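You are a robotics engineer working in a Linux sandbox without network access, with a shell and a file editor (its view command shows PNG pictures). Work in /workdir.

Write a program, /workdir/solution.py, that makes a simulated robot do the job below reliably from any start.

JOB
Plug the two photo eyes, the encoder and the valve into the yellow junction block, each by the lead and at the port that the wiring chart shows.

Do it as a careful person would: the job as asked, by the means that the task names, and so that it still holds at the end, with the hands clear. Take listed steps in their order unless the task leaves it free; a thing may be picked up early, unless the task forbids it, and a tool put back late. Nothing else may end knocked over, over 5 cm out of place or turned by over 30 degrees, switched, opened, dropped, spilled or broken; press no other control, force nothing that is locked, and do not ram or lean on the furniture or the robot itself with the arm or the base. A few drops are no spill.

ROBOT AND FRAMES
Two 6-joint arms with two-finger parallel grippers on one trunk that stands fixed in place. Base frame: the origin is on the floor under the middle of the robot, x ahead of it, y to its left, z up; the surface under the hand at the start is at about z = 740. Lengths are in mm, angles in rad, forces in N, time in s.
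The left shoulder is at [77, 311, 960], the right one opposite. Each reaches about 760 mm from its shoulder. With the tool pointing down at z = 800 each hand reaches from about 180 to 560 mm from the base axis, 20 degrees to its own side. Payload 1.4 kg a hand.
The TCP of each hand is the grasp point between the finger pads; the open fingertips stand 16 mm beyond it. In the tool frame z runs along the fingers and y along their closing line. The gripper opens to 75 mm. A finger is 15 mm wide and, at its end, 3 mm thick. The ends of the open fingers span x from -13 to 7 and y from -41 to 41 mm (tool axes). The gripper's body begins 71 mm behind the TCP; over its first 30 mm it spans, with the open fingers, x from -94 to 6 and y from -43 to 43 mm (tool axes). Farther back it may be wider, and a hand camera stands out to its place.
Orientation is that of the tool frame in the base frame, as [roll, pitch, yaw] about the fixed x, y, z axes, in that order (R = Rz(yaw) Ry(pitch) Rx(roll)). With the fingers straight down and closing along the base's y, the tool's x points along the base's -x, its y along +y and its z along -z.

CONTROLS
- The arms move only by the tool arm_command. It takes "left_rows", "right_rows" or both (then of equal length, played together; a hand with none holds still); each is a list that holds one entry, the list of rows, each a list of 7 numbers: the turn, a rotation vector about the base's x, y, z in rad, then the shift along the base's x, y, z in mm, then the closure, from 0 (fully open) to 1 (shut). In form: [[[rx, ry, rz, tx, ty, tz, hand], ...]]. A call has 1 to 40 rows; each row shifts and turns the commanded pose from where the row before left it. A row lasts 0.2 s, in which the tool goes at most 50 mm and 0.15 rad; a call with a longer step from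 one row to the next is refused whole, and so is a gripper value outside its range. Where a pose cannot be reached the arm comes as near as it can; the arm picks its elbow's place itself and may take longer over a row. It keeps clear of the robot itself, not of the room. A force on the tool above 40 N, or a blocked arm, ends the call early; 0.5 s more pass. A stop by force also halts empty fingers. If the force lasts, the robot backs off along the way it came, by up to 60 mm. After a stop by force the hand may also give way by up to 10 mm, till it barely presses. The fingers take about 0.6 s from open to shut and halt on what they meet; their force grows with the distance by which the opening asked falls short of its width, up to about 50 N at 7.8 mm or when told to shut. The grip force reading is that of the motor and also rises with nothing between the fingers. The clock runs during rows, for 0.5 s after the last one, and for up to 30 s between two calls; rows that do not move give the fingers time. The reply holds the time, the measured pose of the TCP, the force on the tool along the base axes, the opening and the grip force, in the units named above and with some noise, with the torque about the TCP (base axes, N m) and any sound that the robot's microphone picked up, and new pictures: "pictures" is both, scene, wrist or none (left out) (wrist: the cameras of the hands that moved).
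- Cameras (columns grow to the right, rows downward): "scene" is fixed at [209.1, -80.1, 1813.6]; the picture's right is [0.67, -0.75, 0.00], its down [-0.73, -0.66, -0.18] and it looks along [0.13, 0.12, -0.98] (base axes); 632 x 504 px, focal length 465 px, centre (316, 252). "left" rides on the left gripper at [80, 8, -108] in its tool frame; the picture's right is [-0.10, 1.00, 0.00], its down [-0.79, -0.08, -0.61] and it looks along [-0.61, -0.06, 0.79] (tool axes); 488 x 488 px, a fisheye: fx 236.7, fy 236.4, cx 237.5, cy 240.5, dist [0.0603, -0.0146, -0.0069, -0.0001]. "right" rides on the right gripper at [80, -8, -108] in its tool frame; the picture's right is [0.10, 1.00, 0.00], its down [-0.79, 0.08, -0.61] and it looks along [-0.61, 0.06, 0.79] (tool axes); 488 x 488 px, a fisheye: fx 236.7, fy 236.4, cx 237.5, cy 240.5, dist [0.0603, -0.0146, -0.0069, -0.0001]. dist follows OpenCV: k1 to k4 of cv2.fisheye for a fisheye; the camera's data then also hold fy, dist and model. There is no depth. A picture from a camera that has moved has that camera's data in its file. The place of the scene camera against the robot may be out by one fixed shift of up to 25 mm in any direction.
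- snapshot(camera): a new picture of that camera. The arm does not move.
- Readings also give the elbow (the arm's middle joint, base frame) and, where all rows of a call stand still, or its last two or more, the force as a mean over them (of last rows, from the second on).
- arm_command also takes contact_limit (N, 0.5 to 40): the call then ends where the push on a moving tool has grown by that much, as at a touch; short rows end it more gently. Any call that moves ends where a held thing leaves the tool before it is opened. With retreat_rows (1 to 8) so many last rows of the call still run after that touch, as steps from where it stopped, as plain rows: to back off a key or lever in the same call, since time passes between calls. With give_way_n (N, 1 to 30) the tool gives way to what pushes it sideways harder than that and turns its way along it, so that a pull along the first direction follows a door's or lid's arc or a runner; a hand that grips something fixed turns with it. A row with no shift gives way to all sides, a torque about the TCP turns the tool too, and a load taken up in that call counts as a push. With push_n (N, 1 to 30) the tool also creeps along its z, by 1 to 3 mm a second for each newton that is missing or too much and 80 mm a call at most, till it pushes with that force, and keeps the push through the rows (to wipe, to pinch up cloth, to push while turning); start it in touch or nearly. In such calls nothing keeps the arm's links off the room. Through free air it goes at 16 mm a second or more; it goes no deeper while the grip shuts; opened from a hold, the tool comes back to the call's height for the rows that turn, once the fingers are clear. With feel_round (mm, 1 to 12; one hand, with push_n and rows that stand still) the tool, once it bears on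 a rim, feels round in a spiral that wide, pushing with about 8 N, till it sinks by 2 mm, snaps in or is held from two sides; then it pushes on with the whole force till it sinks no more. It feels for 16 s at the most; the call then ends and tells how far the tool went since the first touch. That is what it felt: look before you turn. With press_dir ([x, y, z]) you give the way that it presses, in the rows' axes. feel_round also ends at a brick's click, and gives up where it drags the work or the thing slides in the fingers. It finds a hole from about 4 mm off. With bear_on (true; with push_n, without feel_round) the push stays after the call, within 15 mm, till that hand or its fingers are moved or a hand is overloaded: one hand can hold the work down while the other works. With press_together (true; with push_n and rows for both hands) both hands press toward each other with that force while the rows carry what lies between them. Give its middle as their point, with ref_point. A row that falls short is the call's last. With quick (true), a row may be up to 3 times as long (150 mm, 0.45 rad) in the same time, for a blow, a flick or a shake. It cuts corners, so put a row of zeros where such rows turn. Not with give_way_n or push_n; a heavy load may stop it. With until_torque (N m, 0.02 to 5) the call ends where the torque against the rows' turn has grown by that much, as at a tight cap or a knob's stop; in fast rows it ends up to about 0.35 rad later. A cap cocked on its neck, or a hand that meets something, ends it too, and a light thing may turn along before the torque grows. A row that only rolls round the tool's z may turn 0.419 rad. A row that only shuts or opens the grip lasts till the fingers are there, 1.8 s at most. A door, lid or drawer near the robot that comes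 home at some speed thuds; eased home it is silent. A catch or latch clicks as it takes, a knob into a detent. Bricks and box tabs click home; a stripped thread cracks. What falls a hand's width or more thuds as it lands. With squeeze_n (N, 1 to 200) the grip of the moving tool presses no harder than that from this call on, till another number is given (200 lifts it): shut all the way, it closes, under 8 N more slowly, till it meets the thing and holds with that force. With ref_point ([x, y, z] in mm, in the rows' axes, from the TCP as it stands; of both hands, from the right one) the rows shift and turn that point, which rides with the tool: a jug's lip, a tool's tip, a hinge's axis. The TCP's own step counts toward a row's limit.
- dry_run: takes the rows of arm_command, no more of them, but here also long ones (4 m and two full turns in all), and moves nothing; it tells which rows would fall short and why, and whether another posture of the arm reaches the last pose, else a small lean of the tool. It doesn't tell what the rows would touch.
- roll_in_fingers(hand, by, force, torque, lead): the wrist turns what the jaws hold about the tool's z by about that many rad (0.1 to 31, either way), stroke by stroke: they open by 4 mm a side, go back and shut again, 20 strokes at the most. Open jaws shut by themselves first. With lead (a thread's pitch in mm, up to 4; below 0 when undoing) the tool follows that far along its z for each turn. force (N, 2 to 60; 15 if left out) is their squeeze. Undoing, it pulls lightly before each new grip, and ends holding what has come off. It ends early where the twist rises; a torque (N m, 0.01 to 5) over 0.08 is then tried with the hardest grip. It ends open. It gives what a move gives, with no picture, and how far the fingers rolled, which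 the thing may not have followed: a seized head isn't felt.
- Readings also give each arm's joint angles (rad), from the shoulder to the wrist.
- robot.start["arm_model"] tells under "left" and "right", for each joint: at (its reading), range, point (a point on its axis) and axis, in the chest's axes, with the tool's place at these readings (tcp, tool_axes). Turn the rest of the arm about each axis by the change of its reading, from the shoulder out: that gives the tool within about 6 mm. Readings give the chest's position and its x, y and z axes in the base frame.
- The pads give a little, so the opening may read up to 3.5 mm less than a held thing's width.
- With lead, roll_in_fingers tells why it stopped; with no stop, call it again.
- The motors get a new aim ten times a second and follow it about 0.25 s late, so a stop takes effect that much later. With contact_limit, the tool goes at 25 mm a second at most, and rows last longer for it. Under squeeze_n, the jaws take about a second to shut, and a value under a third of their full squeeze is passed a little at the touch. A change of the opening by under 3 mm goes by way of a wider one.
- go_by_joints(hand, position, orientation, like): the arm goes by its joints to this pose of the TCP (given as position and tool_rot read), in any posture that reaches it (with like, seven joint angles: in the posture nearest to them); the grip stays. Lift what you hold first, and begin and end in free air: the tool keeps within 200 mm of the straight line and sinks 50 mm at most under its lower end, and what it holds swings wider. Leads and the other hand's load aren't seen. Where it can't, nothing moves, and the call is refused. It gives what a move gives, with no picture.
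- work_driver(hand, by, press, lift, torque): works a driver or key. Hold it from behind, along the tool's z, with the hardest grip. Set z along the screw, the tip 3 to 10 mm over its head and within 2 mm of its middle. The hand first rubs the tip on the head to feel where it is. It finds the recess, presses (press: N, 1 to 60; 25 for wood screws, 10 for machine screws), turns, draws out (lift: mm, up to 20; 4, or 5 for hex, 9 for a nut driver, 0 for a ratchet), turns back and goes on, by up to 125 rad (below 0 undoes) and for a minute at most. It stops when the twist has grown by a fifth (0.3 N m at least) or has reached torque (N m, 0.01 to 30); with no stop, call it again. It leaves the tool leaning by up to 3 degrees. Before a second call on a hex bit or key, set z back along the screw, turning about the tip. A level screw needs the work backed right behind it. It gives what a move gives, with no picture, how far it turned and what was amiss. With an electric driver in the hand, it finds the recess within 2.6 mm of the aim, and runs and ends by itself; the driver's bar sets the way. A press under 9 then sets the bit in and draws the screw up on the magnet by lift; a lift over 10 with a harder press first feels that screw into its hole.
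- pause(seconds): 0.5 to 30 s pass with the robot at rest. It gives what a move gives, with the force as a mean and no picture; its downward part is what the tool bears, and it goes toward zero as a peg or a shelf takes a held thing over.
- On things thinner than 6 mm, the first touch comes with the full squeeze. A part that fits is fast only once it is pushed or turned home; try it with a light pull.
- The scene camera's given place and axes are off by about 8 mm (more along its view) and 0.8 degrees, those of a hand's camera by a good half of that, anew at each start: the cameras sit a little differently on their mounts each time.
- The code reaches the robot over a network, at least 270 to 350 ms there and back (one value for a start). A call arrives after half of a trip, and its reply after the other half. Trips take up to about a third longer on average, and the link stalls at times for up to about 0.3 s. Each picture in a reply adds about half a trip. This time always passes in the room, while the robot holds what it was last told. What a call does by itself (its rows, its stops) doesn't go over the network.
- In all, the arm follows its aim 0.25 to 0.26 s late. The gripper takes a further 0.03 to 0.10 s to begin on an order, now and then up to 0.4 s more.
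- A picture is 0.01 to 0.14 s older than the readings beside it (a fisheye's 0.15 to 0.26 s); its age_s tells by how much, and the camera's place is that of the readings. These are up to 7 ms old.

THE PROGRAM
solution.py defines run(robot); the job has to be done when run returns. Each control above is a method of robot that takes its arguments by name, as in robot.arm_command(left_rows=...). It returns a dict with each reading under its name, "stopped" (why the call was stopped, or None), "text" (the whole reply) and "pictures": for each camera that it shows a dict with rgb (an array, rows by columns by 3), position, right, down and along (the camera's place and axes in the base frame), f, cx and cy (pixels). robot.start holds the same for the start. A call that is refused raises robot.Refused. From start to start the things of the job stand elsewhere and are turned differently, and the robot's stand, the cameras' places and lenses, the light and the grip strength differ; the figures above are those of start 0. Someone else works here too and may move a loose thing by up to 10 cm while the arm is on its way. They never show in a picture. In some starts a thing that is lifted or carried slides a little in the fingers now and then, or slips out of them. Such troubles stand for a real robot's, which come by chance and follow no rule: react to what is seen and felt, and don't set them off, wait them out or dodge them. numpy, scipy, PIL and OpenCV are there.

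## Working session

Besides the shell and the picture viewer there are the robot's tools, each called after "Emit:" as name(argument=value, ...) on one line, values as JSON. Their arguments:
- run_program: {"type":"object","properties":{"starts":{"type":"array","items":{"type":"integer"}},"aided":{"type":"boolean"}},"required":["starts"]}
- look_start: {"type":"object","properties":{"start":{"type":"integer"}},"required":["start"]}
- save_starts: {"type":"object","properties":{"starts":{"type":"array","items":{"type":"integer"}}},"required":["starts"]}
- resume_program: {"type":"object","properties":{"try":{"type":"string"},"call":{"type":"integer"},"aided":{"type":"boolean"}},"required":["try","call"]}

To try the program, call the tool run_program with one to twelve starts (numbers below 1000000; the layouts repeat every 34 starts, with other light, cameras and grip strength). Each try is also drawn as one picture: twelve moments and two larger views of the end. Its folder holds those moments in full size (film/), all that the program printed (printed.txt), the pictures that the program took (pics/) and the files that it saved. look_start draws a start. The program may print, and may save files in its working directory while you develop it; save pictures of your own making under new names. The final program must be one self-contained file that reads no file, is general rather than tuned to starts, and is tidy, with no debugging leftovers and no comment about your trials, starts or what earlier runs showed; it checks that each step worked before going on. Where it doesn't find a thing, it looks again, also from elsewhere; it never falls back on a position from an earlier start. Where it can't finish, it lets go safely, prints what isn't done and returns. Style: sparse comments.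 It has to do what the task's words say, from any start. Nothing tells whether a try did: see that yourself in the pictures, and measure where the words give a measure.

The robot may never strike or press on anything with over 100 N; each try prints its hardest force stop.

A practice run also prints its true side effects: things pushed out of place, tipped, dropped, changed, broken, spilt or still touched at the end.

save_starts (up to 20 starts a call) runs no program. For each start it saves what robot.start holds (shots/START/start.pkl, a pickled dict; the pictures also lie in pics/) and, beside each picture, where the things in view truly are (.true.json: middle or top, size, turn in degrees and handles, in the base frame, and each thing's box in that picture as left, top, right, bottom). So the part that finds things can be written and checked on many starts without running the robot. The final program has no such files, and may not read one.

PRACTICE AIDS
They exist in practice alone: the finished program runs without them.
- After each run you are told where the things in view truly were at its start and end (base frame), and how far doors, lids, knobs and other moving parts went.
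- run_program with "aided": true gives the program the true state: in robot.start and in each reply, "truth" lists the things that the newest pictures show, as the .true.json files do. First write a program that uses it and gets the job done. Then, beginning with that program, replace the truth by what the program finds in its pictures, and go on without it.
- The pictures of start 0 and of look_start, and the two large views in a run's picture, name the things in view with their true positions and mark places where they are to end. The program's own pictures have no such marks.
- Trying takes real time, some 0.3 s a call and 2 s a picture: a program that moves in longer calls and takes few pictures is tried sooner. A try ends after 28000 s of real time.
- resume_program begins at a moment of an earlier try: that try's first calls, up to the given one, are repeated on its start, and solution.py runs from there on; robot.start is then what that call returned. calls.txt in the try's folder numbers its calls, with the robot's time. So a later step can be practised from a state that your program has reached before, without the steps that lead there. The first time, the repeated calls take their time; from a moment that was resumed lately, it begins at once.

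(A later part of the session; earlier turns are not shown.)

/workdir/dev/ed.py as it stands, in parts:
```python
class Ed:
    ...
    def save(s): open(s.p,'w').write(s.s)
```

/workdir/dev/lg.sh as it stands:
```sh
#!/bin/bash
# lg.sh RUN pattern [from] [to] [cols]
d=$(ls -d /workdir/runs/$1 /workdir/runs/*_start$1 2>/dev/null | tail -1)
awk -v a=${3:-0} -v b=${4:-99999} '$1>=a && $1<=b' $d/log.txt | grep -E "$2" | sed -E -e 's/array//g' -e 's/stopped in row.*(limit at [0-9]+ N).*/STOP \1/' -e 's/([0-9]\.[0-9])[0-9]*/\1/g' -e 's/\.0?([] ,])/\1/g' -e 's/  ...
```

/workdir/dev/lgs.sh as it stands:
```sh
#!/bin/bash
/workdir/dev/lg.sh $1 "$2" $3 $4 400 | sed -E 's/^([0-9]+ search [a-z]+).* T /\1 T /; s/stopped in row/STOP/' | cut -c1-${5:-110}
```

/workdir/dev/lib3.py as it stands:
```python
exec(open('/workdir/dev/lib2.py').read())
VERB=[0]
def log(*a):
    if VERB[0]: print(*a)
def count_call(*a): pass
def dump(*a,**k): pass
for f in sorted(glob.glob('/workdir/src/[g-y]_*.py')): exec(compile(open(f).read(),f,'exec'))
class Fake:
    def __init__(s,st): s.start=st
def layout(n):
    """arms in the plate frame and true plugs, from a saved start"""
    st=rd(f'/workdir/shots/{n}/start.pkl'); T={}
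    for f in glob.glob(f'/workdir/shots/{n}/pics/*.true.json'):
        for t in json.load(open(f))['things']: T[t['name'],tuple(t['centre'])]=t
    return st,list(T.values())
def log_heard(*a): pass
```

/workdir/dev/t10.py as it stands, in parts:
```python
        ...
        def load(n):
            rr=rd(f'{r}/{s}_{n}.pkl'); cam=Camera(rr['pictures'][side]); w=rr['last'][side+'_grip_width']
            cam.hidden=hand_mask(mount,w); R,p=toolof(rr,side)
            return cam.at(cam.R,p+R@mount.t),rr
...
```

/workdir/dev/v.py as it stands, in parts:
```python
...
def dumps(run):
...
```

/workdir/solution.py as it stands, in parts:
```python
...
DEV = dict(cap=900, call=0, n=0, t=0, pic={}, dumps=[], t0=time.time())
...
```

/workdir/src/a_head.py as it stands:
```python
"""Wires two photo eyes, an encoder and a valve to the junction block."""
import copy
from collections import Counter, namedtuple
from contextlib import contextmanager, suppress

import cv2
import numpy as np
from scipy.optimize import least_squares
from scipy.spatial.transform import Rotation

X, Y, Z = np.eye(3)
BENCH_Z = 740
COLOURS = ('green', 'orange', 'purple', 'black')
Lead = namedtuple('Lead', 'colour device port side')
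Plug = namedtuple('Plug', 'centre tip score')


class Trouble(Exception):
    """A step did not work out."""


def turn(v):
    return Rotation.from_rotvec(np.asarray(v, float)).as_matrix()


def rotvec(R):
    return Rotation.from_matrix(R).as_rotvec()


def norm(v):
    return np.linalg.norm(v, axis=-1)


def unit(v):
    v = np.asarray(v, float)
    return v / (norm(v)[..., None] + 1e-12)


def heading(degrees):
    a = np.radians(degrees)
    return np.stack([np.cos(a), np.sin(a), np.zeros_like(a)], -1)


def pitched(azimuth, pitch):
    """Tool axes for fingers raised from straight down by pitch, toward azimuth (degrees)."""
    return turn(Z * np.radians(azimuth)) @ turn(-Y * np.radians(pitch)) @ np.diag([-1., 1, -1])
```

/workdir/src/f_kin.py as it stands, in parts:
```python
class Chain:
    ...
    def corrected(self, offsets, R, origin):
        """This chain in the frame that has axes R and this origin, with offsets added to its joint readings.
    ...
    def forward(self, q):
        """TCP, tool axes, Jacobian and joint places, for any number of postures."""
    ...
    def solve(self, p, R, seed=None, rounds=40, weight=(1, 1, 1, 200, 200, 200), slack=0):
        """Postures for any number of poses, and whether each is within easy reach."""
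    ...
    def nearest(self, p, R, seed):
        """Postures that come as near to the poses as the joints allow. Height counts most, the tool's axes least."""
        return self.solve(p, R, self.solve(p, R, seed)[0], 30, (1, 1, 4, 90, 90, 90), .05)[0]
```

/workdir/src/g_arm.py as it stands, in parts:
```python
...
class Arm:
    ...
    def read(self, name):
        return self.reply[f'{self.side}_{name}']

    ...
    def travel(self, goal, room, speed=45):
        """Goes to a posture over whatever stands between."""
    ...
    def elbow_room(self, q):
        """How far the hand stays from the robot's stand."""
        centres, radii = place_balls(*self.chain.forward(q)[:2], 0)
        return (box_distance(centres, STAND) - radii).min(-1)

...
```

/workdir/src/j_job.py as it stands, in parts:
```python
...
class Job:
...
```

```bash
cd /workdir; cat src/h_plan.py
```

```text
PAD = np.array([-2., 0, 9])  # where a held plug's axis crosses the pads
SLANT = 63  # degrees between the fingers and a plug that is to go into a socket
SLANTS = [SLANT, 75, 88, 102, 115]
LENGTH = 518  # of a lead, between the centres of its plugs
SEAT = 15  # height of a seated plug's centre over its socket
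Rest = namedtuple('Rest', 'centre tip lean')


class Grasp(namedtuple('Grasp', 'arm slant flip lean neck skew cost', defaults=[0, 0, 0])):
    def pose(self, plug):
        return grasp_pose(plug.centre, plug.tip, *self[1:6])


def grasp_pose(centre, tip, slant, flip, lean, neck=0, skew=0):
    """TCP, tool axes and the way out for holding a lying plug by its body or its neck. The fingers stand at slant
    to the plug, with the camera on the tip's side if flip is 1. The hand leans about the plug's axis and is
    skewed about the vertical, so that shutting it turns the plug."""
    slant, flip, lean, neck, skew = (np.asarray(v)[..., None] for v in (np.radians(slant), flip, np.radians(lean), neck, np.radians(skew)))
    hold = centre - np.where(neck, 27, 4.5) * tip
    tip = tip * np.cos(skew) + np.cross(Z, tip) * np.sin(skew)
    side = unit(np.cross(Z, tip))
    down = np.cross(side, tip) * np.cos(lean) + side * np.sin(lean)
    x, z = np.sin(slant) * flip * tip - np.cos(slant) * down, np.cos(slant) * flip * tip + np.sin(slant) * down
    R = np.stack([x, np.cross(z, x), z], -1)
    reach = (((FINGER - PAD) @ R.swapaxes(-1, -2)) * down[..., None, :]).sum(-1).max(-1, keepdims=True)
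    depth = (6.7 - np.where(neck, 4.5, 8) * np.abs(np.sin(lean))) / np.cos(lean)
    return hold - R @ PAD + (depth - reach) * down, R, unit(R @ unit([82, 0, -117]) - down)


def combine(*values):
    return [grid.ravel() for grid in np.meshgrid(*values, indexing='ij')]


def depth(ends, y):
    """How far back a lead with these ends lies at this y."""
    one, other = sorted(ends, key=lambda centre: centre[1])
    return np.interp(y, (one[1], other[1]), (one[0], other[0]))


class Room:
    """What the hands must keep clear of."""

    def __init__(self):
        self.leads, self.foot, self.seated = [], None, {}

    @property
    def solids(self):
        return PLATE + [part for name, colour in self.seated.items() for part in plug_model(colour, SOCKETS[name] + SEAT * Z)[2:]]

    def stalks(self):
        """Each seated plug with the stiff part of its cable, as a box."""
        return [(SOCKETS[name] - [9, 9, 0], SOCKETS[name] + [9, 9, 60]) for name in self.seated]

    def chart(self):
        foot = [] if self.foot is None else np.linspace(*self.foot, 6)
        return [(np.minimum(a, b) + .58 * low * X, np.maximum(a, b) + (195, 0, high))
                for a, b in zip(foot, foot[1:]) for low, high in ((0, 50), (50, 130), (130, 265))]

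    def fixtures(self):
        parts = [(part.lo, part.hi) for part in PLATE if part.hi[2] - part.lo[2] > 5]
        return parts + [((-64, -359, 0), (64, 359, 10))] + self.stalks() + self.chart()

    def arches(self):
        """The boxes within which cables arch from their seated plugs."""
        boxes = []
        for lead in self.leads:
            ys = [SOCKETS[name][1] for name in (lead.device, lead.port) if name in self.seated]
            if len(ys) == 2:
                boxes.append(((0, min(ys) - 25, -200), (210, max(ys) + 25, 210)))
            elif ys:
                ys.append(ys[0] + 150 * lead.side)
                boxes.append(((0, min(ys) - 10, -200), (65, max(ys) + 10, 145)))
        return boxes

    def pins(self, ends):
        """Whether a lead with these ends runs through a corner of the chart."""
        one, other = sorted(centre[1] for centre in ends)
        log('pins', [round(depth(ends, y) - x) for x, y, _ in self.foot if one + 60 < y < other - 60])  # dev
        return any(one + 60 < y < other - 60 and depth(ends, y) > x for x, y, _ in self.foot)

    def lack(self, centres, radii):
        """By how much these balls would have to rise to pass over all that stands below them."""
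        low, high = np.swapaxes(self.fixtures() + self.arches(), 0, 1)
        beside = np.maximum(low - centres[..., None, :], centres[..., None, :] - high)[..., :2].max(-1)
        ground = np.where(beside < radii[:, None] + 15, high[:, 2], 10).max(-1)
        return (ground + 35 + radii - centres[..., 2]).max(-1)

    def clearance(self, p, R, width):
        centres, radii = place_balls(p, R, width)
        gaps = box_distance(centres, self.fixtures()) - radii
        gaps[..., 6:] = np.minimum(gaps, centres[..., 2] - radii)[..., 6:]
        gaps[..., :14] += 9
        return gaps.min(-1)

    def tangle(self, p, R):
        """How deep the hand reaches into the arches."""
        if not self.arches():
            return 0
        centres, radii = place_balls(p, R, 22)
        return np.maximum(radii - box_distance(centres, self.arches()), 0).max(-1)


def stance(room, arm, name, rise=50, back=0):
    """The best way for an arm to hold a plug in a socket, as the pose this far above and behind that, and its cost."""
    azimuths = np.arange(-75, 76, 5.)
    R = np.array([pitched(azimuth, SLANT) for azimuth in azimuths])
    p = SOCKETS[name] + (SEAT + 4.5) * Z - R @ PAD
    ready = p + rise * Z - back * R[..., 2]
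    (low, margin), (high, above) = (arm.solve(at, R) for at in (p, ready))
    pressing = arm.loaded(low, -17 * Z)
    cost = np.abs(azimuths) / 3 + 100 * np.maximum(.25 - np.min([margin, above, arm.true.margin(pressing)], 0), 0)
    cost += 3 * np.maximum(12 - room.clearance(np.array([p, ready]), R, 24).min(0), 0) + 2 * np.maximum(15 - arm.elbow_room([pressing, high]).min(0), 0)
    cost += 1000 * (margin < 0) + 2000 * (above < 0)
    k = cost.argmin()
    log('stance', name, arm.side, azimuths[k], cost[k])  # dev
    return (ready[k], R[k]), cost[k]


def good_stances(room, arms, name):
    options = {arm: stance(room, arm, name) for arm in arms}
    limit = np.clip(min(cost for _, cost in options.values()) + 8, 30, 1000)
    return {arm: pose for arm, (pose, cost) in options.items() if cost < limit}


def lookout(room, arms, name):
    """An arm and its pose for seeing a seated plug from the side."""
    options = {arm: stance(room, arm, name, 25, 38) for arm in arms}
    arm = min(arms, key=lambda arm: options[arm][1] + 10 * (arm.sign * SOCKETS[name][1] < 0))
    return (arm, *options[arm][0])


def grasp_costs(room, arm, centre, tip, slant, flip, lean, neck=0, skew=0):
    p, R, out = grasp_pose(centre, tip, slant, flip, lean, neck, skew)
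    cost = np.where(neck, 35 + np.abs(lean) / 2, np.abs(lean) + 4 * np.maximum(np.abs(lean) - 22, 0)) + np.abs(skew) / 2
    clearance = room.clearance(p, R, 22)
    cost = cost + 4 * np.maximum(14 - clearance, 0) + 30 * np.maximum(7 - clearance, 0) + room.tangle(p, R)
    go = np.flatnonzero(cost < 250)
    q, margin = arm.solve(p[go], R[go], rounds=25)
    go, q, margin = go[margin >= 0], q[margin >= 0], margin[margin >= 0]
    ok = (arm.solve(p[go] + 40 * out[go], R[go], q, 8)[1] >= 0) & (arm.elbow_room(q) > 10)
    extra = np.full(len(cost), np.inf)
    extra[go[ok]] = 100 * np.maximum(.1 - margin[ok], 0)
    return cost + extra


def best_grasps(room, arms, plug, slants, flips, necks, skews):
    """The grasps of a plug, each with its best lean, best first."""
    found, leans = [], np.arange(-60, 61, 5.)
    slant, flip, neck, skew, lean = combine(slants, flips, necks, skews, leans)
    end_on = (flip < 0) * (10 * neck + np.maximum(slant - 90, 0) * (.4 + 5 * neck))
    awkward = np.abs(slant - 80) / 10 * (1 + 2 * neck) + end_on
    for arm in arms:
        cost = grasp_costs(room, arm, plug.centre, plug.tip, slant, flip, lean, neck, skew) + awkward
        best = cost.reshape(-1, len(leans)).argmin(1) + np.arange(0, len(cost), len(leans))
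        found += [Grasp(arm, slant[k], flip[k], lean[k], neck[k], skew[k], cost[k]) for k in best if np.isfinite(cost[k])]
    return sorted(found, key=lambda grasp: grasp.cost)


def clutter(cams, colours, centres, tips):
    """What share of the bench around each lying plug these leads cover."""
    spots = np.array(patch(range(-50, 31, 8), range(-18, 19, 2)))
    P = centres[:, None] + spots[:, :1] * tips[:, None] + spots[:, 1:2] * np.cross(Z, tips)[:, None]
    P[..., 2] = 2
    values = np.array([np.max([sample(tone(cam, colour), cam.project(P)) for colour in colours], 0) for cam in cams])
    return (np.nan_to_num(np.fmin.reduce(values)) > .3).mean(1)


def resting_places(plug, cams, colours, socket, anchor):
    """Places on the bench where the plug could be laid: centres, tips and costs."""
    x, y, bearing = combine([90, 105, 120, 140, 165], np.arange(-500, 501, 40), np.arange(45, 121, 15.))
    centres = np.tile(np.c_[x, y, np.full(len(x), 7.)], (2, 1))
    tips = heading(np.r_[bearing, -bearing])
    tail = (plug.centre - 300 * plug.tip if anchor is None else anchor) * [1, 1, 0]
    swing, twist = (np.degrees(np.arccos(np.clip((tips * way).sum(1), -1, 1))) for way in (unit(centres - tail), plug.tip))
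    span = norm(centres - tail)
    cost = swing / 5 + twist / 10 + norm(centres - plug.centre) / 25 + 200 * clutter(cams, colours, centres, tips)
    cost += np.maximum(250 - span, 0) / 5 + np.maximum(span - (320 if anchor is None else 380), 0) / 4
    return centres, tips, cost + (anchor is None) * np.maximum(np.abs(centres[:, 1] - socket[1]) - 130, 0) / 8


def cheapest(options):
    cost, grasp, rest = min(options, key=lambda option: option[0], default=(np.inf, None, None))
    log('plan', cost, grasp and grasp.arm.side, grasp and np.array(grasp[1:]), rest and np.r_[rest.centre[:2], np.degrees(np.arctan2(rest.tip[1], rest.tip[0])), rest.lean])  # dev
    if not np.isfinite(cost):
        raise Trouble('the plug is out of reach')
    return grasp, rest


def carries(room, arms, plug, rests, costs, bias):
    """Ways to take a plug and lay it down at one of the rests, whose costs depend on the grasp."""
    for grasp in best_grasps(room, arms, plug, SLANTS, [1, -1], [0, 1], [0])[:16]:
        totals = costs(grasp)
        best = np.argsort(totals)[:60]
        centres, tips, leans = (values[best] for values in rests)
        totals = totals[best] + grasp_costs(room, grasp.arm, centres, tips, grasp.slant, grasp.flip, leans) / 2
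        k = totals.argmin()
        yield totals[k] / 2 + grasp.cost * .7 + 5 + bias(grasp), grasp, Rest(centres[k], tips[k], leans[k])


def plan_slide(room, arms, plug, end, bias):
    """A grasp of the plug, and how to set it down at the end of its lane."""
    bearing, leans = combine([85, 95, 105, 115], np.arange(-40, 41, 10))
    rests = Rest(np.tile(end, (len(leans), 1)), heading(bearing * np.sign(end[1])), leans)
    return cheapest(carries(room, arms, plug, rests, lambda _: np.abs(bearing - 92), bias))


def sweep(leading, trailing, start, side):
    """A way for a lead's leading plug that lifts the cable off the bench, draws the trailing plug straight to the
    start of its lane, and lays the cable down along the lane."""
    way, bend = unit((leading - trailing) * [1, 1, 0]), start - 50 * side * Y
    pull = np.clip(np.degrees(np.arctan2(trailing[0] - bend[0], max((bend - trailing)[1] * side, 100))), -15, 45)
    pivots = np.repeat([leading - LENGTH * way, bend], [4, 6], axis=0) * [1, 1, 0]
    bearings = np.r_[np.linspace(np.degrees(np.arcsin(-way[0])), pull, 4), np.linspace(pull, 0, 3), np.zeros(3)]
    rises = np.radians([12, 25, 38, 52, 52, 52, 50, 38, 25, 12])[:, None]
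    return pivots + (LENGTH - 15) * (np.cos(rises) * heading(side * (90 + bearings)) + np.sin(rises) * Z)


def plan_pick(room, arms, inserting, plug, resting, bias):
    """A grasp of the plug and, unless it will do for the socket, where to set the plug down."""
    def costs(grasp):
        if turns_in_hand(grasp, inserting):
            return place + ready[grasp.arm]
        return place + np.min([again, *(v + 30 for v in ready.values())], 0) + 30 + 100 * (norm(centres - plug.centre) < 50)

    options = [(grasp.cost + bias(grasp), grasp, None) for grasp in best_grasps(room, inserting, plug, [SLANT], [1], [0], [-20, -10, 0, 10, 20])]
    if min([option[0] for option in options], default=np.inf) > 25:
        centres, tips, place = resting()
        k, leans = combine(np.argsort(place)[:120], np.arange(-20, 21, 10))
        centres, tips, place = centres[k], tips[k], place[k]
        ready = {arm: 1.5 * grasp_costs(room, arm, centres, tips, SLANT, 1, leans) for arm in inserting}
        again = np.min([grasp_costs(room, arm, centres, tips, 100, 1, leans) for arm in inserting], 0) + 45
        options += carries(room, arms, plug, Rest(centres, tips, leans), costs, bias)
    return cheapest(options)


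def turns_in_hand(grasp, inserting):
    """Whether a plug fetched with this grasp can go on to its socket without being let go."""
    return grasp.arm in inserting and grasp.flip > 0 and not grasp.neck
```

```bash
cd /workdir; cat runs/030_start16/printed.txt | head -30; cat runs/030_start16/calls.txt | cut -c1-220 | head -30; cat runs/030_start16/log.txt | cut -c1-900 | head -60
```

```text
Nothing is plugged in: the right arm stopped in row 12 (right hand): the arm was blocked; the commanded pose is now the measured one
1 2.4 s arm_command
2 3.5 s arm_command
3 9.1 s arm_command
4 10.2 s arm_command
5 16.9 s arm_command
6 18.0 s arm_command
7 24.1 s arm_command
8 26.6 s arm_command
9 27.7 s arm_command
10 33.2 s arm_command
11 34.3 s arm_command
12 40.8 s arm_command
13 41.9 s arm_command
14 47.5 s arm_command
15 50.7 s arm_command
2 4 mount [  77.55    7.35 -101.52] 0.49
2 4   reg 0.75 [27.41 -8.64  7.05] [0.99 4.81 0.05]
4 10   reg 0.72 [ 0.81  2.85 -0.98] [0.13 0.38 0.48]
6 18   reg 0.71 [-1.69 -3.13 -1.28] [ 0.87  0.07 -0.25]
6 18 fit [493.24  -1.72 738.81] [ 0.91  0.    0.4   0.25  4.31 -0.26 -0.43 -0.    0.   -0.   -0.   -0.   -0.  ]
9 28 mount [  77.15   -7.42 -103.54] 0.47
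9 28   reg 0.60 [-28.32 -25.55  -3.07] [ 1.97 -4.01  1.29]
11 34   reg 0.61 [-4.82 -0.99 -4.62] [-0.29 -0.21 -0.21]
13 42   reg 0.64 [-12.52  -1.94  -7.19] [-0.32 -0.71 -0.  ]
13 42 fit [492.91  -0.83 739.74] [ 0.98 -0.1   0.11  0.15  4.69 -0.29 -0.44 -0.27  1.69 -0.46 -5.39 -0.3   0.65]
14 48   tail: stopped in row 12 (right hand): the arm was blocked; the commanded pose is now the measured one
```

```bash
cd /workdir; ls runs/030_start16 runs/030_start16/film runs/030_start16/pics | head -60; cat dev/devlog.py; cat dev/t42.py | head -30
```

```text
runs/030_start16:
calls.txt
dumps.pkl
film
film.png
log.txt
pics
printed.txt
solution.py

runs/030_start16/film:
00_0s.png
01_9s.png
02_9s.png
03_17s.png
04_24s.png
05_24s.png
06_33s.png
07_33s.png
08_41s.png
09_48s.png
10_48s.png
11_51s.png

runs/030_start16/pics:
000_left.json
000_left.png
000_right.json
000_right.png
000_scene.json
000_scene.png
002_left.json
002_left.png
005_left.json
005_left.png
008_left.json
008_left.png
012_right.json
012_right.png
015_right.json
015_right.png
018_right.json
018_right.png
import pickle, time
np.set_printoptions(precision=2, suppress=True, linewidth=250, legacy='1.25')
DEV = dict(cap=900, call=0, n=0, t=0, pic={}, dumps=[], t0=time.time())
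def count_call(arm):
    DEV['call'] += 1; DEV['t'] = arm.reply['time_s']
    if DEV['call'] == DEV['cap'] and 'job' in DEV: DEV['job'].patience = 0; say('CAP')
    first = arm.reply['text'].split('\n')[0]
    if not first.startswith('time_s'): log('  text:', arm.reply['text'].split('time_s')[0][:300].replace('\n', ' | '))
    extra = [l for l in arm.reply['text'].split('chest axes')[-1].split('\n')[1:] if l and not l.startswith(('truth', 'picture', 'stops so far'))]
    if extra: log('  tail:', ' | '.join(extra)[:300])
    if arm.reply.get('pictures'): DEV['pic'][arm.side] = DEV['call'], DEV['n']; DEV['n'] += 1
def log_heard(arm):
    for l in arm.reply['text'].splitlines():
        if l.startswith('heard') or 'out of reach' in l: log('  !!', l[:160])
def log(*a):
    with open('log.txt', 'a') as f: print('%d %.0f' % (DEV['call'], DEV['t']), *['%.2f' % x if isinstance(x, (float, np.floating)) else x for x in a], file=f)
def say(*a):
    log('###', *a); print(DEV['call'], *a)
def dump(tag, arm, cam, **more):
    more = {k: [tuple(p) for p in v] if k == 'plugs' else tuple(v) if k == 'prior' else v for k, v in more.items()}
    with open('dumps.pkl', 'ab') as f:
        pickle.dump(dict(tag=tag, side=arm.side, call=DEV['pic'][arm.side][0], npic=DEV['pic'][arm.side][1], R=cam.R, t=cam.t, f=cam.f, c=cam.c, k=cam.k, hidden=np.packbits(cam.hidden), q=arm.q, pose=arm.pose,
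                         eye=(arm.eye.R, arm.eye.t), width=arm.read('grip_width'), truth=arm.reply.get('truth'), **more), f)
def truths(job, arm, colour, near=None):
    T = [(np.array(t['centre']), t['tilt']) for t in arm.reply.get('truth') or [] if t['name'] == colour + ' plug']
    T = [((c - job.fit[:3]) @ turn(Z * job.fit[3]), c, tilt) for c, tilt in T]
    if near is not None: return 'T ' + ' '.join('%s %d' % (c, tilt) for p, c, tilt in T if norm(p - near) < 90)
    return 'T ' + ' '.join('%s %d' % (p.round(), tilt) for p, c, tilt in T)


exec(open('/workdir/dev/lib3.py').read())
L=pickle.load(open('/workdir/dev/layouts.pkl','rb')); st,_=layout(0); room=Room()
def mk(plate,d4):
    o=np.array([*plate,740.]); arms=[Arm(Fake(st),s,o) for s in ('left','right')]
    for a in arms: a.true=a.chain.corrected(np.radians([0,0,0,d4,0,0]),np.eye(3),o)
    return arms,o
if sys.argv[0].endswith('t42.py'):
  for n,l in L.items():
    for k,c in enumerate(sorted(l['plugs']['purple'],key=lambda p:p[1])):
        if c[0]<(715 if k==0 else 750): continue
        row=[]
        for d4 in (-4,0,4.8):
            arms,o=mk(l['plate'],d4)
            g=best_grasps(room,arms,Plug(c-o,heading(-90. if k==0 else 90.),1),SLANTS,[1,-1],[0,1],[0])
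            row.append('%d/%d/%d/%d c%d'%(*g[0][1:5],g[0].cost) if g else '-')
        print(n,c[:2],row)
```

```bash
cd /workdir; python3 -c "
from PIL import Image
ims=[Image.open('runs/030_start16/film/%s.png'%n).convert('RGB') for n in ('08_41s','09_48s','11_51s')]
w,h=ims[0].size; print(w,h)
o=Image.new('RGB',(w*3,h))
for k,i in enumerate(ims): o.paste(i,(k*w,0))
o.save('view/a.png')"
```

```text
640 400
```

View /workdir/view/a.png

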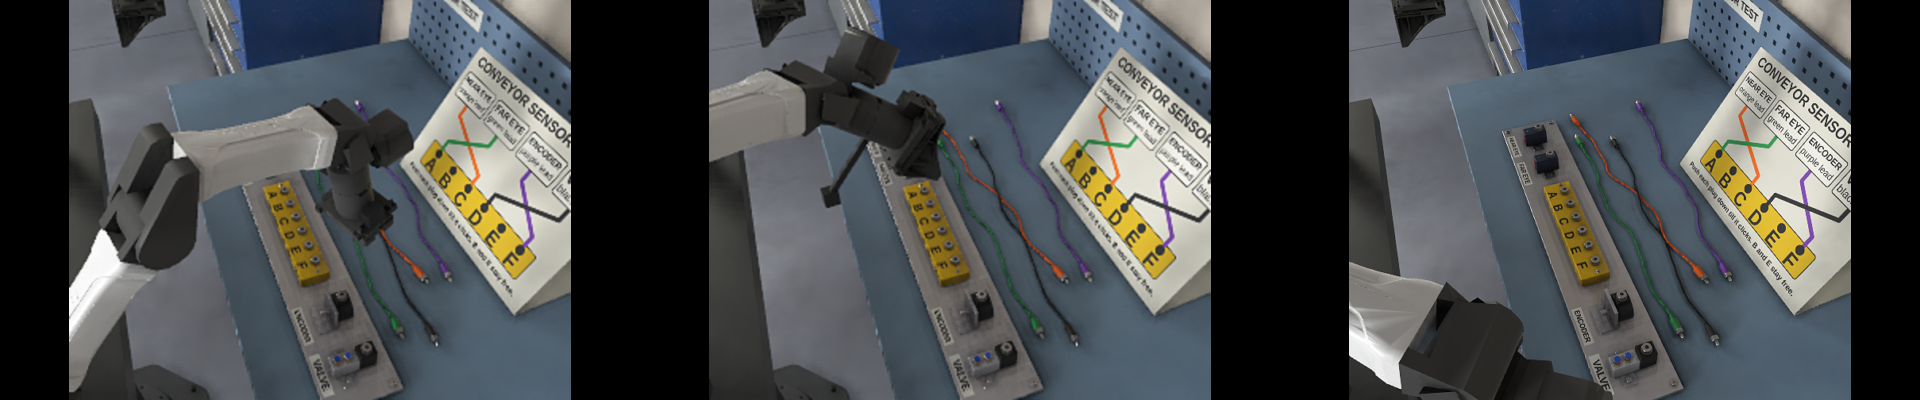

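```bash
cd /workdir; cat dev/lib3.py; cat > dev/t70.py <<'E'
exec(open('/workdir/dev/lib3.py').read())
import pickle
D=[]
with open('/workdir/runs/030_start16/dumps.pkl','rb') as f:
    while True:
        try: D.append(pickle.load(f))
        except EOFError: break
st,_=layout(16)
job=Job(Fake(st))
x=np.r_[492.91,-0.83,739.74,np.radians([0.98,-0.1,0.11,0.15,4.69,-0.29,-0.44,-0.27,1.69,-0.46,-5.39,-0.3,0.65])]
job.fit=x
for arm,off in zip(job.arms,x[4:].reshape(2,6)):
    arm.true=arm.chain.corrected(off,turn(Z*x[3]),x[:3]); arm.body=arm.chain.corrected(0,turn(Z*x[3]),x[:3])
arm=job.arms[1]
print(D[-1]['q'], arm.chain.low, arm.chain.high)
q0=D[-1]['q']
eye=np.array((min(-90,-90+440-x[0]),-100,330))
R=np.array([pitched(0,55+m) for m in range(0,40,5)]); p=eye-R@arm.eye.t
q,m=arm.solve(p,R); print(m, q)
k=(m>=0).argmax(); g=arm.nearest(p[k],R[k]); print(k,g, arm.true.forward(g)[0], p[k])
for q in np.linspace(q0,g,15):
    pp,RR=arm.true.forward(q)[:2]
    l,ok=arm.body.solve(pp,RR,q)
    print(q, l, ok, pp, arm.elbow_room(q))
E
OMP_NUM_THREADS=1 python3 dev/t70.py
```

```text
exec(open('/workdir/dev/lib2.py').read())
VERB=[0]
def log(*a):
    if VERB[0]: print(*a)
def count_call(*a): pass
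def dump(*a,**k): pass
for f in sorted(glob.glob('/workdir/src/[g-y]_*.py')): exec(compile(open(f).read(),f,'exec'))
class Fake:
    def __init__(s,st): s.start=st
def layout(n):
    """arms in the plate frame and true plugs, from a saved start"""
    st=rd(f'/workdir/shots/{n}/start.pkl'); T={}
    for f in glob.glob(f'/workdir/shots/{n}/pics/*.true.json'):
        for t in json.load(open(f))['things']: T[t['name'],tuple(t['centre'])]=t
    return st,list(T.values())
def log_heard(*a): pass
[0.25 1.09 0.47 1.5  1.57 1.44] [-2.48 -1.44  0.55 -1.44  0.13 -1.96] [2.92 1.96 2.95 1.42 3.01 1.96]
[0.46 0.5  0.55 0.59 0.63 0.67 0.71 0.73] [[ 0.55  0.22  1.47  0.63  2.    0.31]
 [ 0.57  0.16  1.56  0.52  2.04  0.28]
 [ 0.58  0.11  1.64  0.4   2.08  0.25]
 [ 0.6   0.06  1.73  0.27  2.12  0.21]
 [ 0.62  0.01  1.81  0.14  2.15  0.16]
 [ 0.64 -0.03  1.89 -0.    2.18  0.11]
 [ 0.66 -0.07  1.97 -0.15  2.21  0.05]
 [ 0.68 -0.1   2.05 -0.31  2.23 -0.01]]
0 [0.55 0.22 1.47 0.63 2.   0.31] [ -9.72 -92.58 334.46] [ -9.72 -92.58 334.47]
[0.25 1.09 0.47 1.5  1.57 1.44] [0.26 0.92 0.78 1.27 1.57 1.46] True [  51.91 -125.8   169.39] 360.28430503795124
[0.27 1.02 0.54 1.44 1.6  1.36] [0.28 0.88 0.81 1.24 1.6  1.38] True [  51.67 -119.89  181.51] 350.4079482913169
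[0.3  0.96 0.61 1.37 1.63 1.28] [0.3  0.84 0.84 1.2  1.63 1.3 ] True [  50.7  -114.43  193.65] 340.6165273680981
[0.32 0.9  0.68 1.31 1.66 1.2 ] [0.33 0.79 0.87 1.16 1.66 1.22] True [  49.05 -109.46  205.81] 331.0434571786283
[0.34 0.84 0.75 1.25 1.7  1.12] [0.35 0.74 0.92 1.11 1.7  1.14] True [  46.73 -105.    217.96] 321.8038622604714
[0.36 0.78 0.83 1.19 1.73 1.04] [0.37 0.69 0.97 1.06 1.73 1.06] True [  43.76 -101.07  230.09] 312.99363579327814
[0.38 0.71 0.9  1.13 1.76 0.96] [0.39 0.64 1.02 1.01 1.76 0.98] True [ 40.18 -97.69 242.19] 304.6889688147673
[0.4  0.65 0.97 1.07 1.79 0.88] [0.42 0.59 1.07 0.96 1.79 0.9 ] True [ 35.98 -94.87 254.24] 296.9463065205803
[0.42 0.59 1.04 1.   1.82 0.79] [0.44 0.53 1.13 0.91 1.82 0.82] True [ 31.18 -92.65 266.21] 289.80268495196106
[0.44 0.53 1.11 0.94 1.85 0.71] [0.46 0.47 1.19 0.86 1.86 0.74] True [ 25.79 -91.04 278.07] 283.2764019363441
[0.47 0.47 1.18 0.88 1.88 0.63] [0.49 0.42 1.25 0.8  1.89 0.66] True [ 19.82 -90.04 289.8 ] 277.3679793119366
[0.49 0.4  1.26 0.82 1.91 0.55] [0.51 0.36 1.31 0.75 1.92 0.59] True [ 13.27 -89.69 301.35] 272.0613773575981
[0.51 0.34 1.33 0.76 1.94 0.47] [0.53 0.3  1.37 0.69 1.96 0.51] True [  6.16 -89.98 312.68] 267.3254252474827
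[0.53 0.28 1.4  0.7  1.97 0.39] [0.55 0.24 1.43 0.64 1.99 0.43] True [ -1.51 -90.94 323.74] 263.1154322032318
[0.55 0.22 1.47 0.63 2.   0.31] [0.58 0.18 1.5  0.58 2.02 0.35] True [ -9.72 -92.58 334.46] 259.3749427377351
```

```bash
cd /workdir; cat runs/030_start16/pics/000_scene.json | head -30; cat >> dev/t70.py <<'E'
rows=[]
class R2(Fake):
    def arm_command(s,**k):
        rows.append(np.array(k['right_rows'][0])); raise KeyboardInterrupt
arm.robot=R2(st)
arm.width=10
class A2(Arm):
    q=property(lambda s:q0)
arm.__class__=A2
try: arm.travel(g,job.room)
except KeyboardInterrupt: pass
print(rows[0].round(3))
p,R=arm.chain.forward(q0)[:2]; print(p,R)
q=q0
for r in rows[0]:
    p=p+r[3:6]; R=turn(r[:3])@R
    q=arm.chain.solve(p,R,q,slack=.3)[0]; print(p,q)
print(np.array(st['arm_model']['right']['range']), st['arm_model']['right']['at'])
E
OMP_NUM_THREADS=1 python3 dev/t70.py | tail -45
```

```text
{"position": [306.0, -674.0, 1572.4], "right": [0.9401, -0.3409, 0.0], "down": [-0.2504, -0.6904, -0.6787], "along": [0.2314, 0.6381, -0.7344], "f": 692.4, "cx": 316.0, "cy": 252.0, "age_s": 0.058}[0.25 1.09 0.47 1.5  1.57 1.44] [-2.48 -1.44  0.55 -1.44  0.13 -1.96] [2.92 1.96 2.95 1.42 3.01 1.96]
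[0.46 0.5  0.55 0.59 0.63 0.67 0.71 0.73] [[ 0.55  0.22  1.47  0.63  2.    0.31]
 [ 0.57  0.16  1.56  0.52  2.04  0.28]
 [ 0.58  0.11  1.64  0.4   2.08  0.25]
 [ 0.6   0.06  1.73  0.27  2.12  0.21]
 [ 0.62  0.01  1.81  0.14  2.15  0.16]
 [ 0.64 -0.03  1.89 -0.    2.18  0.11]
 [ 0.66 -0.07  1.97 -0.15  2.21  0.05]
 [ 0.68 -0.1   2.05 -0.31  2.23 -0.01]]
0 [0.55 0.22 1.47 0.63 2.   0.31] [ -9.72 -92.58 334.46] [ -9.72 -92.58 334.47]
[0.25 1.09 0.47 1.5  1.57 1.44] [0.26 0.92 0.78 1.27 1.57 1.46] True [  51.91 -125.8   169.39] 360.28430503795124
[0.27 1.02 0.54 1.44 1.6  1.36] [0.28 0.88 0.81 1.24 1.6  1.38] True [  51.67 -119.89  181.51] 350.4079482913169
[0.3  0.96 0.61 1.37 1.63 1.28] [0.3  0.84 0.84 1.2  1.63 1.3 ] True [  50.7  -114.43  193.65] 340.6165273680981
[0.32 0.9  0.68 1.31 1.66 1.2 ] [0.33 0.79 0.87 1.16 1.66 1.22] True [  49.05 -109.46  205.81] 331.0434571786283
[0.34 0.84 0.75 1.25 1.7  1.12] [0.35 0.74 0.92 1.11 1.7  1.14] True [  46.73 -105.    217.96] 321.8038622604714
[0.36 0.78 0.83 1.19 1.73 1.04] [0.37 0.69 0.97 1.06 1.73 1.06] True [  43.76 -101.07  230.09] 312.99363579327814
[0.38 0.71 0.9  1.13 1.76 0.96] [0.39 0.64 1.02 1.01 1.76 0.98] True [ 40.18 -97.69 242.19] 304.6889688147673
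[0.4  0.65 0.97 1.07 1.79 0.88] [0.42 0.59 1.07 0.96 1.79 0.9 ] True [ 35.98 -94.87 254.24] 296.9463065205803
[0.42 0.59 1.04 1.   1.82 0.79] [0.44 0.53 1.13 0.91 1.82 0.82] True [ 31.18 -92.65 266.21] 289.80268495196106
[0.44 0.53 1.11 0.94 1.85 0.71] [0.46 0.47 1.19 0.86 1.86 0.74] True [ 25.79 -91.04 278.07] 283.2764019363441
[0.47 0.47 1.18 0.88 1.88 0.63] [0.49 0.42 1.25 0.8  1.89 0.66] True [ 19.82 -90.04 289.8 ] 277.3679793119366
[0.49 0.4  1.26 0.82 1.91 0.55] [0.51 0.36 1.31 0.75 1.92 0.59] True [ 13.27 -89.69 301.35] 272.0613773575981
[0.51 0.34 1.33 0.76 1.94 0.47] [0.53 0.3  1.37 0.69 1.96 0.51] True [  6.16 -89.98 312.68] 267.3254252474827
[0.53 0.28 1.4  0.7  1.97 0.39] [0.55 0.24 1.43 0.64 1.99 0.43] True [ -1.51 -90.94 323.74] 263.1154322032318
[0.55 0.22 1.47 0.63 2.   0.31] [0.58 0.18 1.5  0.58 2.02 0.35] True [ -9.72 -92.58 334.46] 259.3749427377351Traceback (most recent call last):
  File "/workdir/src/g_arm.py", line 71, in send
    self.reply = self.robot.arm_command(**{self.side + '_rows': [rows[k:k + 40]]}, **options)
                 ~~~~~~~~~~~~~~~~~~~~~~^^^^^^^^^^^^^^^^^^^^^^^^^^^^^^^^^^^^^^^^^^^^^^^^^^^^^^
  File "/workdir/dev/t70.py", line 28, in arm_command
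    rows.append(np.array(k['right_rows'][0])); raise KeyboardInterrupt
                                               ^^^^^^^^^^^^^^^^^^^^^^^
KeyboardInterrupt

During handling of the above exception, another exception occurred:

Traceback (most recent call last):
  File "/workdir/dev/t70.py", line 34, in <module>
    try: arm.travel(g,job.room)
         ~~~~~~~~~~^^^^^^^^^^^^
  File "/workdir/src/g_arm.py", line 115, in travel
    self.play(self.nearest(p + rise[:, None] * Z, R, ends), speed)
    ~~~~~~~~~^^^^^^^^^^^^^^^^^^^^^^^^^^^^^^^^^^^^^^^^^^^^^^^^^^^^^
  File "/workdir/src/g_arm.py", line 95, in play
    self.send(np.c_[rotvec(R[1:] @ R[:-1].swapaxes(1, 2)), np.diff(p, axis=0)], **({'contact_limit': 25} if speed < 5 else {}))
    ~~~~~~~~~^^^^^^^^^^^^^^^^^^^^^^^^^^^^^^^^^^^^^^^^^^^^^^^^^^^^^^^^^^^^^^^^^^^^^^^^^^^^^^^^^^^^^^^^^^^^^^^^^^^^^^^^^^^^^^^^^^
  File "/workdir/src/g_arm.py", line 72, in send
    except self.robot.Refused as refusal:
           ^^^^^^^^^^^^^^^^^^
AttributeError: 'R2' object has no attribute 'Refused'
```

```bash
cd /workdir; sed -i 's/^class R2(Fake):/class R2(Fake):\n    Refused=ValueError/' dev/t70.py; cat >> dev/t70.py <<'E'
import json
c=json.load(open('/workdir/runs/030_start16/pics/000_scene.json'))
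def pj(P):
    d=P-np.array(c['position']); z=d@c['along']; return (np.array([d@c['right'],d@c['down']])/z*c['f']+[316,252])*400/504+[69,0]
for q in np.linspace(q0,g,4):
    p,R,J,jo=arm.chain.forward(q); print(pj(p),[pj(j).round() for j in jo[[2,3]]])
E
OMP_NUM_THREADS=1 python3 dev/t70.py | tail -52
```

```text
[0.27 1.02 0.54 1.44 1.6  1.36] [0.28 0.88 0.81 1.24 1.6  1.38] True [  51.67 -119.89  181.51] 350.4079482913169
[0.3  0.96 0.61 1.37 1.63 1.28] [0.3  0.84 0.84 1.2  1.63 1.3 ] True [  50.7  -114.43  193.65] 340.6165273680981
[0.32 0.9  0.68 1.31 1.66 1.2 ] [0.33 0.79 0.87 1.16 1.66 1.22] True [  49.05 -109.46  205.81] 331.0434571786283
[0.34 0.84 0.75 1.25 1.7  1.12] [0.35 0.74 0.92 1.11 1.7  1.14] True [  46.73 -105.    217.96] 321.8038622604714
[0.36 0.78 0.83 1.19 1.73 1.04] [0.37 0.69 0.97 1.06 1.73 1.06] True [  43.76 -101.07  230.09] 312.99363579327814
[0.38 0.71 0.9  1.13 1.76 0.96] [0.39 0.64 1.02 1.01 1.76 0.98] True [ 40.18 -97.69 242.19] 304.6889688147673
[0.4  0.65 0.97 1.07 1.79 0.88] [0.42 0.59 1.07 0.96 1.79 0.9 ] True [ 35.98 -94.87 254.24] 296.9463065205803
[0.42 0.59 1.04 1.   1.82 0.79] [0.44 0.53 1.13 0.91 1.82 0.82] True [ 31.18 -92.65 266.21] 289.80268495196106
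[0.44 0.53 1.11 0.94 1.85 0.71] [0.46 0.47 1.19 0.86 1.86 0.74] True [ 25.79 -91.04 278.07] 283.2764019363441
[0.47 0.47 1.18 0.88 1.88 0.63] [0.49 0.42 1.25 0.8  1.89 0.66] True [ 19.82 -90.04 289.8 ] 277.3679793119366
[0.49 0.4  1.26 0.82 1.91 0.55] [0.51 0.36 1.31 0.75 1.92 0.59] True [ 13.27 -89.69 301.35] 272.0613773575981
[0.51 0.34 1.33 0.76 1.94 0.47] [0.53 0.3  1.37 0.69 1.96 0.51] True [  6.16 -89.98 312.68] 267.3254252474827
[0.53 0.28 1.4  0.7  1.97 0.39] [0.55 0.24 1.43 0.64 1.99 0.43] True [ -1.51 -90.94 323.74] 263.1154322032318
[0.55 0.22 1.47 0.63 2.   0.31] [0.58 0.18 1.5  0.58 2.02 0.35] True [ -9.72 -92.58 334.46] 259.3749427377351
[[-0.01 -0.04  0.07 -0.69  3.54  7.38  0.87]
 [-0.03 -0.06  0.1  -1.44  5.34 12.19  0.87]
 [-0.04 -0.06  0.1  -2.15  4.83 12.35  0.87]
 [-0.04 -0.06  0.1  -2.85  4.29 12.55  0.87]
 [-0.04 -0.07  0.1  -3.56  3.69 12.75  0.87]
 [-0.05 -0.07  0.1  -4.28  3.05 12.95  0.87]
 [-0.05 -0.07  0.09 -5.05  2.36 13.18  0.87]
 [-0.06 -0.07  0.09 -5.85  1.6  13.38  0.87]
 [-0.06 -0.07  0.09 -6.71  0.77 13.57  0.87]
 [-0.07 -0.07  0.08 -7.64 -0.15 13.73  0.87]
 [-0.07 -0.07  0.08 -8.66 -1.17 13.84  0.87]
 [-0.07 -0.07  0.07 -9.79 -2.31 13.87  0.87]]
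[ 546.5 -130.2  907.7] [[-0.37  0.92  0.09]
 [ 0.93  0.37  0.02]
 [-0.01  0.09 -1.  ]]
[ 545.8  -126.66  915.08] [0.27 1.02 0.56 1.43 1.59 1.38]
[ 544.36 -121.32  927.27] [0.29 0.96 0.63 1.36 1.63 1.3 ]
[ 542.21 -116.49  939.62] [0.31 0.89 0.71 1.3  1.66 1.21]
[ 539.36 -112.21  952.18] [0.34 0.82 0.79 1.23 1.7  1.12]
[ 535.8  -108.51  964.93] [0.36 0.75 0.87 1.16 1.73 1.02]
[ 531.52 -105.46  977.88] [0.39 0.68 0.95 1.09 1.77 0.93]
[ 526.47 -103.1   991.06] [0.41 0.61 1.03 1.02 1.8  0.83]
[ 520.62 -101.5  1004.44] [0.44 0.54 1.11 0.95 1.84 0.73]
[ 513.92 -100.73 1018.02] [0.47 0.46 1.2  0.87 1.88 0.63]
[ 506.28 -100.87 1031.75] [0.49 0.38 1.29 0.8  1.92 0.53]
[ 497.61 -102.04 1045.59] [0.52 0.3  1.38 0.72 1.96 0.42]
[ 487.82 -104.35 1059.46] [0.55 0.22 1.47 0.63 2.   0.31]
[[-2.58  3.02]
 [-1.54  2.06]
 [ 0.    0.  ]
 [ 0.03  3.05]
 [-1.54  1.54]
 [ 0.03  3.11]
 [-2.06  2.06]] [-0.57718, 0.07295, 0.0, 1.63084, 1.43257, 1.5783, -0.5702]
[344.91 209.55] [array([191., 226.]), array([361., 108.])]
[336.48 179.45] [array([134., 196.]), array([311.,  68.])]
[322.7  154.57] [array([ 57., 184.]), array([248.,  46.])]
[303.45 136.3 ] [array([-34., 200.]), array([176.,  48.])]
```

```bash
cd /workdir; cp solution.py dev/old/solution030.py; cat > dev/x_b1.py <<'E'
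def run(robot):
    job = Job(robot); DEV['job'] = job
    print(robot.start['text'][:900])
    arm = job.arms[1]
    x=np.r_[492.91,-0.83,739.74,np.radians([0.98,-0.1,0.11,0.15,4.69,-0.29,-0.44,-0.27,1.69,-0.46,-5.39,-0.3,0.65])]
    for a,off in zip(job.arms,x[4:].reshape(2,6)):
        a.true=a.chain.corrected(off,turn(Z*x[3]),x[:3]); a.body=a.chain.corrected(0,turn(Z*x[3]),x[:3])
    arm.width = 10
    q0 = arm.q
    for k in range(2):
        try: arm.travel(np.array([0.55,0.22,1.47,0.63,2.,0.31]), job.room)
        except Trouble as t: print('T', t)
        print(arm.q, [l for l in arm.reply['text'].splitlines() if not l.startswith(('left', 'truth', 'chest'))])
        arm.travel(q0, job.room)
E
cat build.sh; python3 - <<'E'
import pickle
st=pickle.load(open('/workdir/shots/16/start.pkl','rb')); print(st.keys())
E
dev/lgs.sh 030_start5 'plan|###|search|hover|near|cover|caged|down|shut|held|tail|!!' 150 300 260
```

```text
#!/bin/bash
# build.sh [dev|final] [extra file]
cd /workdir
if [ "$1" = final ]; then cat src/*.py | grep -v '# dev$' > solution.py; else cat src/a_head.py dev/devlog.py $(ls src/*.py | grep -v a_head) $2 > solution.py; fi
python3 -m py_compile solution.py && wc -l solution.py
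dict_keys(['stopped', 'text', 'time_s', 'left_position', 'left_tool_rot', 'left_force', 'left_wrist_torque', 'left_grip_width', 'left_gripper_force', 'left_joint angles', 'left_elbow', 'right_position', 'right_tool_rot', 'right_force', 'right_wrist_torque', 'right_grip_width', 'right_gripper_force', 'right_joint angles', 'right_elbow', 'chest position', 'chest axes', 'pictures', 'arm_model'])
151 near [96.2 38.6 7.6] [-0 -1 -0] 0.9 [7.4 -0.3 -10.8] [0.7 0.8 0.9]
151 cover 0.0
153 near [96.2 38.1 7.6] [-0 -1 -0] 0.9 [4.2 1.5 -6.9] [2.7 -1.1 -0.9]
153 cover 0.0
155 down [3.4 1.4 -0.6] 2 [-5.5 1.3 3.2]
157 shut [2.4 4.3 0] 0.6 [-1 1 -0.3] 12.2 [-2.8 3 7.3]
161 held [0.4 0 12.3] [0.8 0 0.4] 0.8 12.2
163 held [0.6 0.1 12.4] [0.8 0 0.4] 0.8 12.2
165 held [0.6 0.1 12.4] [0.8 0 0.4] 0.8 12.1
167 held [0.5 0.1 12.5] [0.8 0 0.4] 0.8 12.1
169 held [0.5 0.1 12.4] [0.8 0 0.4] 0.8 12.1
171 held [0.5 0.1 12.4] [0.8 0 0.4] 0.8 12.1
175 held [0.6 0.1 12.5] [0.8 0 0.4] 0.7 12.1
177 tail: heard: snap
177 !! heard: snap
178 held [0.5 0.1 12.5] [0.8 0 0.4] 0.7 12.1
181 ### green A in
191 search orange T [122 567 12] 80 [225 99 9] 90
191 search purple T [234 265 9] 90 [271 -253 9] 90
191 search black T [114 -42 9] 90 [121 -555 10] 88
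195 search orange T [122 567 12] 80 [225 99 9] 90
195 plan 104 left [88 1 45 1 0 59.9] [165 140 -90 20]
198 hover [226.7 97.5 7.4] [-0.3 -0.9 -0] 0.8 [227.1 97.6 7] [-0.3 -0.9 0] 0.8
200 near [226.9 100.4 7.4] [-0.3 -0.9 -0] 0.9 [15.2 0.6 -35.4] [-1.3 0.9 0.6]
200 cover 0.2
202 near [227.4 100.1 7.4] [-0.4 -0.9 -0] 0.9 [6.8 -1.9 -12.5] [-2.4 0.9 0.5]
202 cover 0.2
204 near [226.8 100.9 7.4] [-0.3 -0.9 0] 0.9 [1.9 -2.4 -7.6] [-2.5 -0.6 0.7]
204 cover 0.1
204 ### another cable lies across the orange plug
211 search orange T [121 568 12] 80 [225 99 9] 90
213 search orange T [121 568 12] 80 [225 99 9] 90
215 search orange T [121 568 12] 80 [225 99 9] 90
218 search orange T [121 568 12] 80 [225 99 9] 90
220 search orange T [121 568 12] 80 [225 99 9] 90
220 plan 119.6 left [102 1 40 0 0 118.7] [120 220 -90 10]
224 hover [227.1  100.1 7] [-0.3 -0.9 0] 0.7 [227.1 100.1 7] [-0.3 -0.9 0] 0.7
226 near [226.9 101 7] [-0.3 -0.9 0] 0.8 [9.2 -0.9 -39.5] [-3.4 1 0.8]
226 cover 0.0
228 near [227.1 102.1 7] [-0.3 -0.9 0] 0.8 [5.1 -0 -14.6] [-2.3 0.3 0.4]
228 cover 0.0
230 near [226.9 102 7] [-0.3 -0.9 0] 0.8 [1.9 -1 -9] [-2.1 0.8 -0.3]
230 cover 0.0
232 down [-0.5 -4 -1] 3.4 [-0.2 0.2 3.2]
234 shut [0.2 -0.9 1.1] -0.2 [0.2 0.4 0.1] 11.9 [1.3 0.2 6.2]
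238 held [6 0 16.2] [0.9 -0 -0.2] 0.7 11.9
244 tail: heard: thud thud
244 !! heard: thud thud
245 caged [120.9 218.2 7]
245 ### the orange plug has sprung away
252 search orange T [214 709 -731] 90 [113 771 -731] 90
254 search orange T [214 709 -731] 90 [113 771 -731] 90
256 search orange T [214 709 -731] 90 [113 771 -731] 90
259 search orange T [214 709 -731] 90 [113 771 -731] 90
261 search orange T [214 709 -731] 90 [113 771 -731] 90
261 ### no loose orange plug is to be seen
266 search orange T [214 709 -731] 90 [113 771 -731] 90
268 search orange T [214 709 -731] 90 [113 771 -731] 90
270 search orange T [214 709 -731] 90 [113 771 -731] 90
273 search orange T [214 709 -731] 90 [113 771 -731] 90
275 search orange T [214 709 -731] 90 [113 771 -731] 90
275 ### no loose orange plug is to be seen
280 search orange T [214 709 -731] 90 [113 771 -731] 90
282 search orange T [214 709 -731] 90 [113 771 -731] 90
284 search orange T [214 709 -731] 90 [113 771 -731] 90
287 search orange T [214 709 -731] 90 [113 771 -731] 90
289 search orange T [214 709 -731] 90 [113 771 -731] 90
289 ### no loose orange plug is to be seen
298 search orange T [214 709 -731] 90 [113 771 -731] 90
298 search purple T [233 265 9] 90 [271 -253 9] 90
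298 search black T [113 -42 9] 90 [122 -555 10] 88
```

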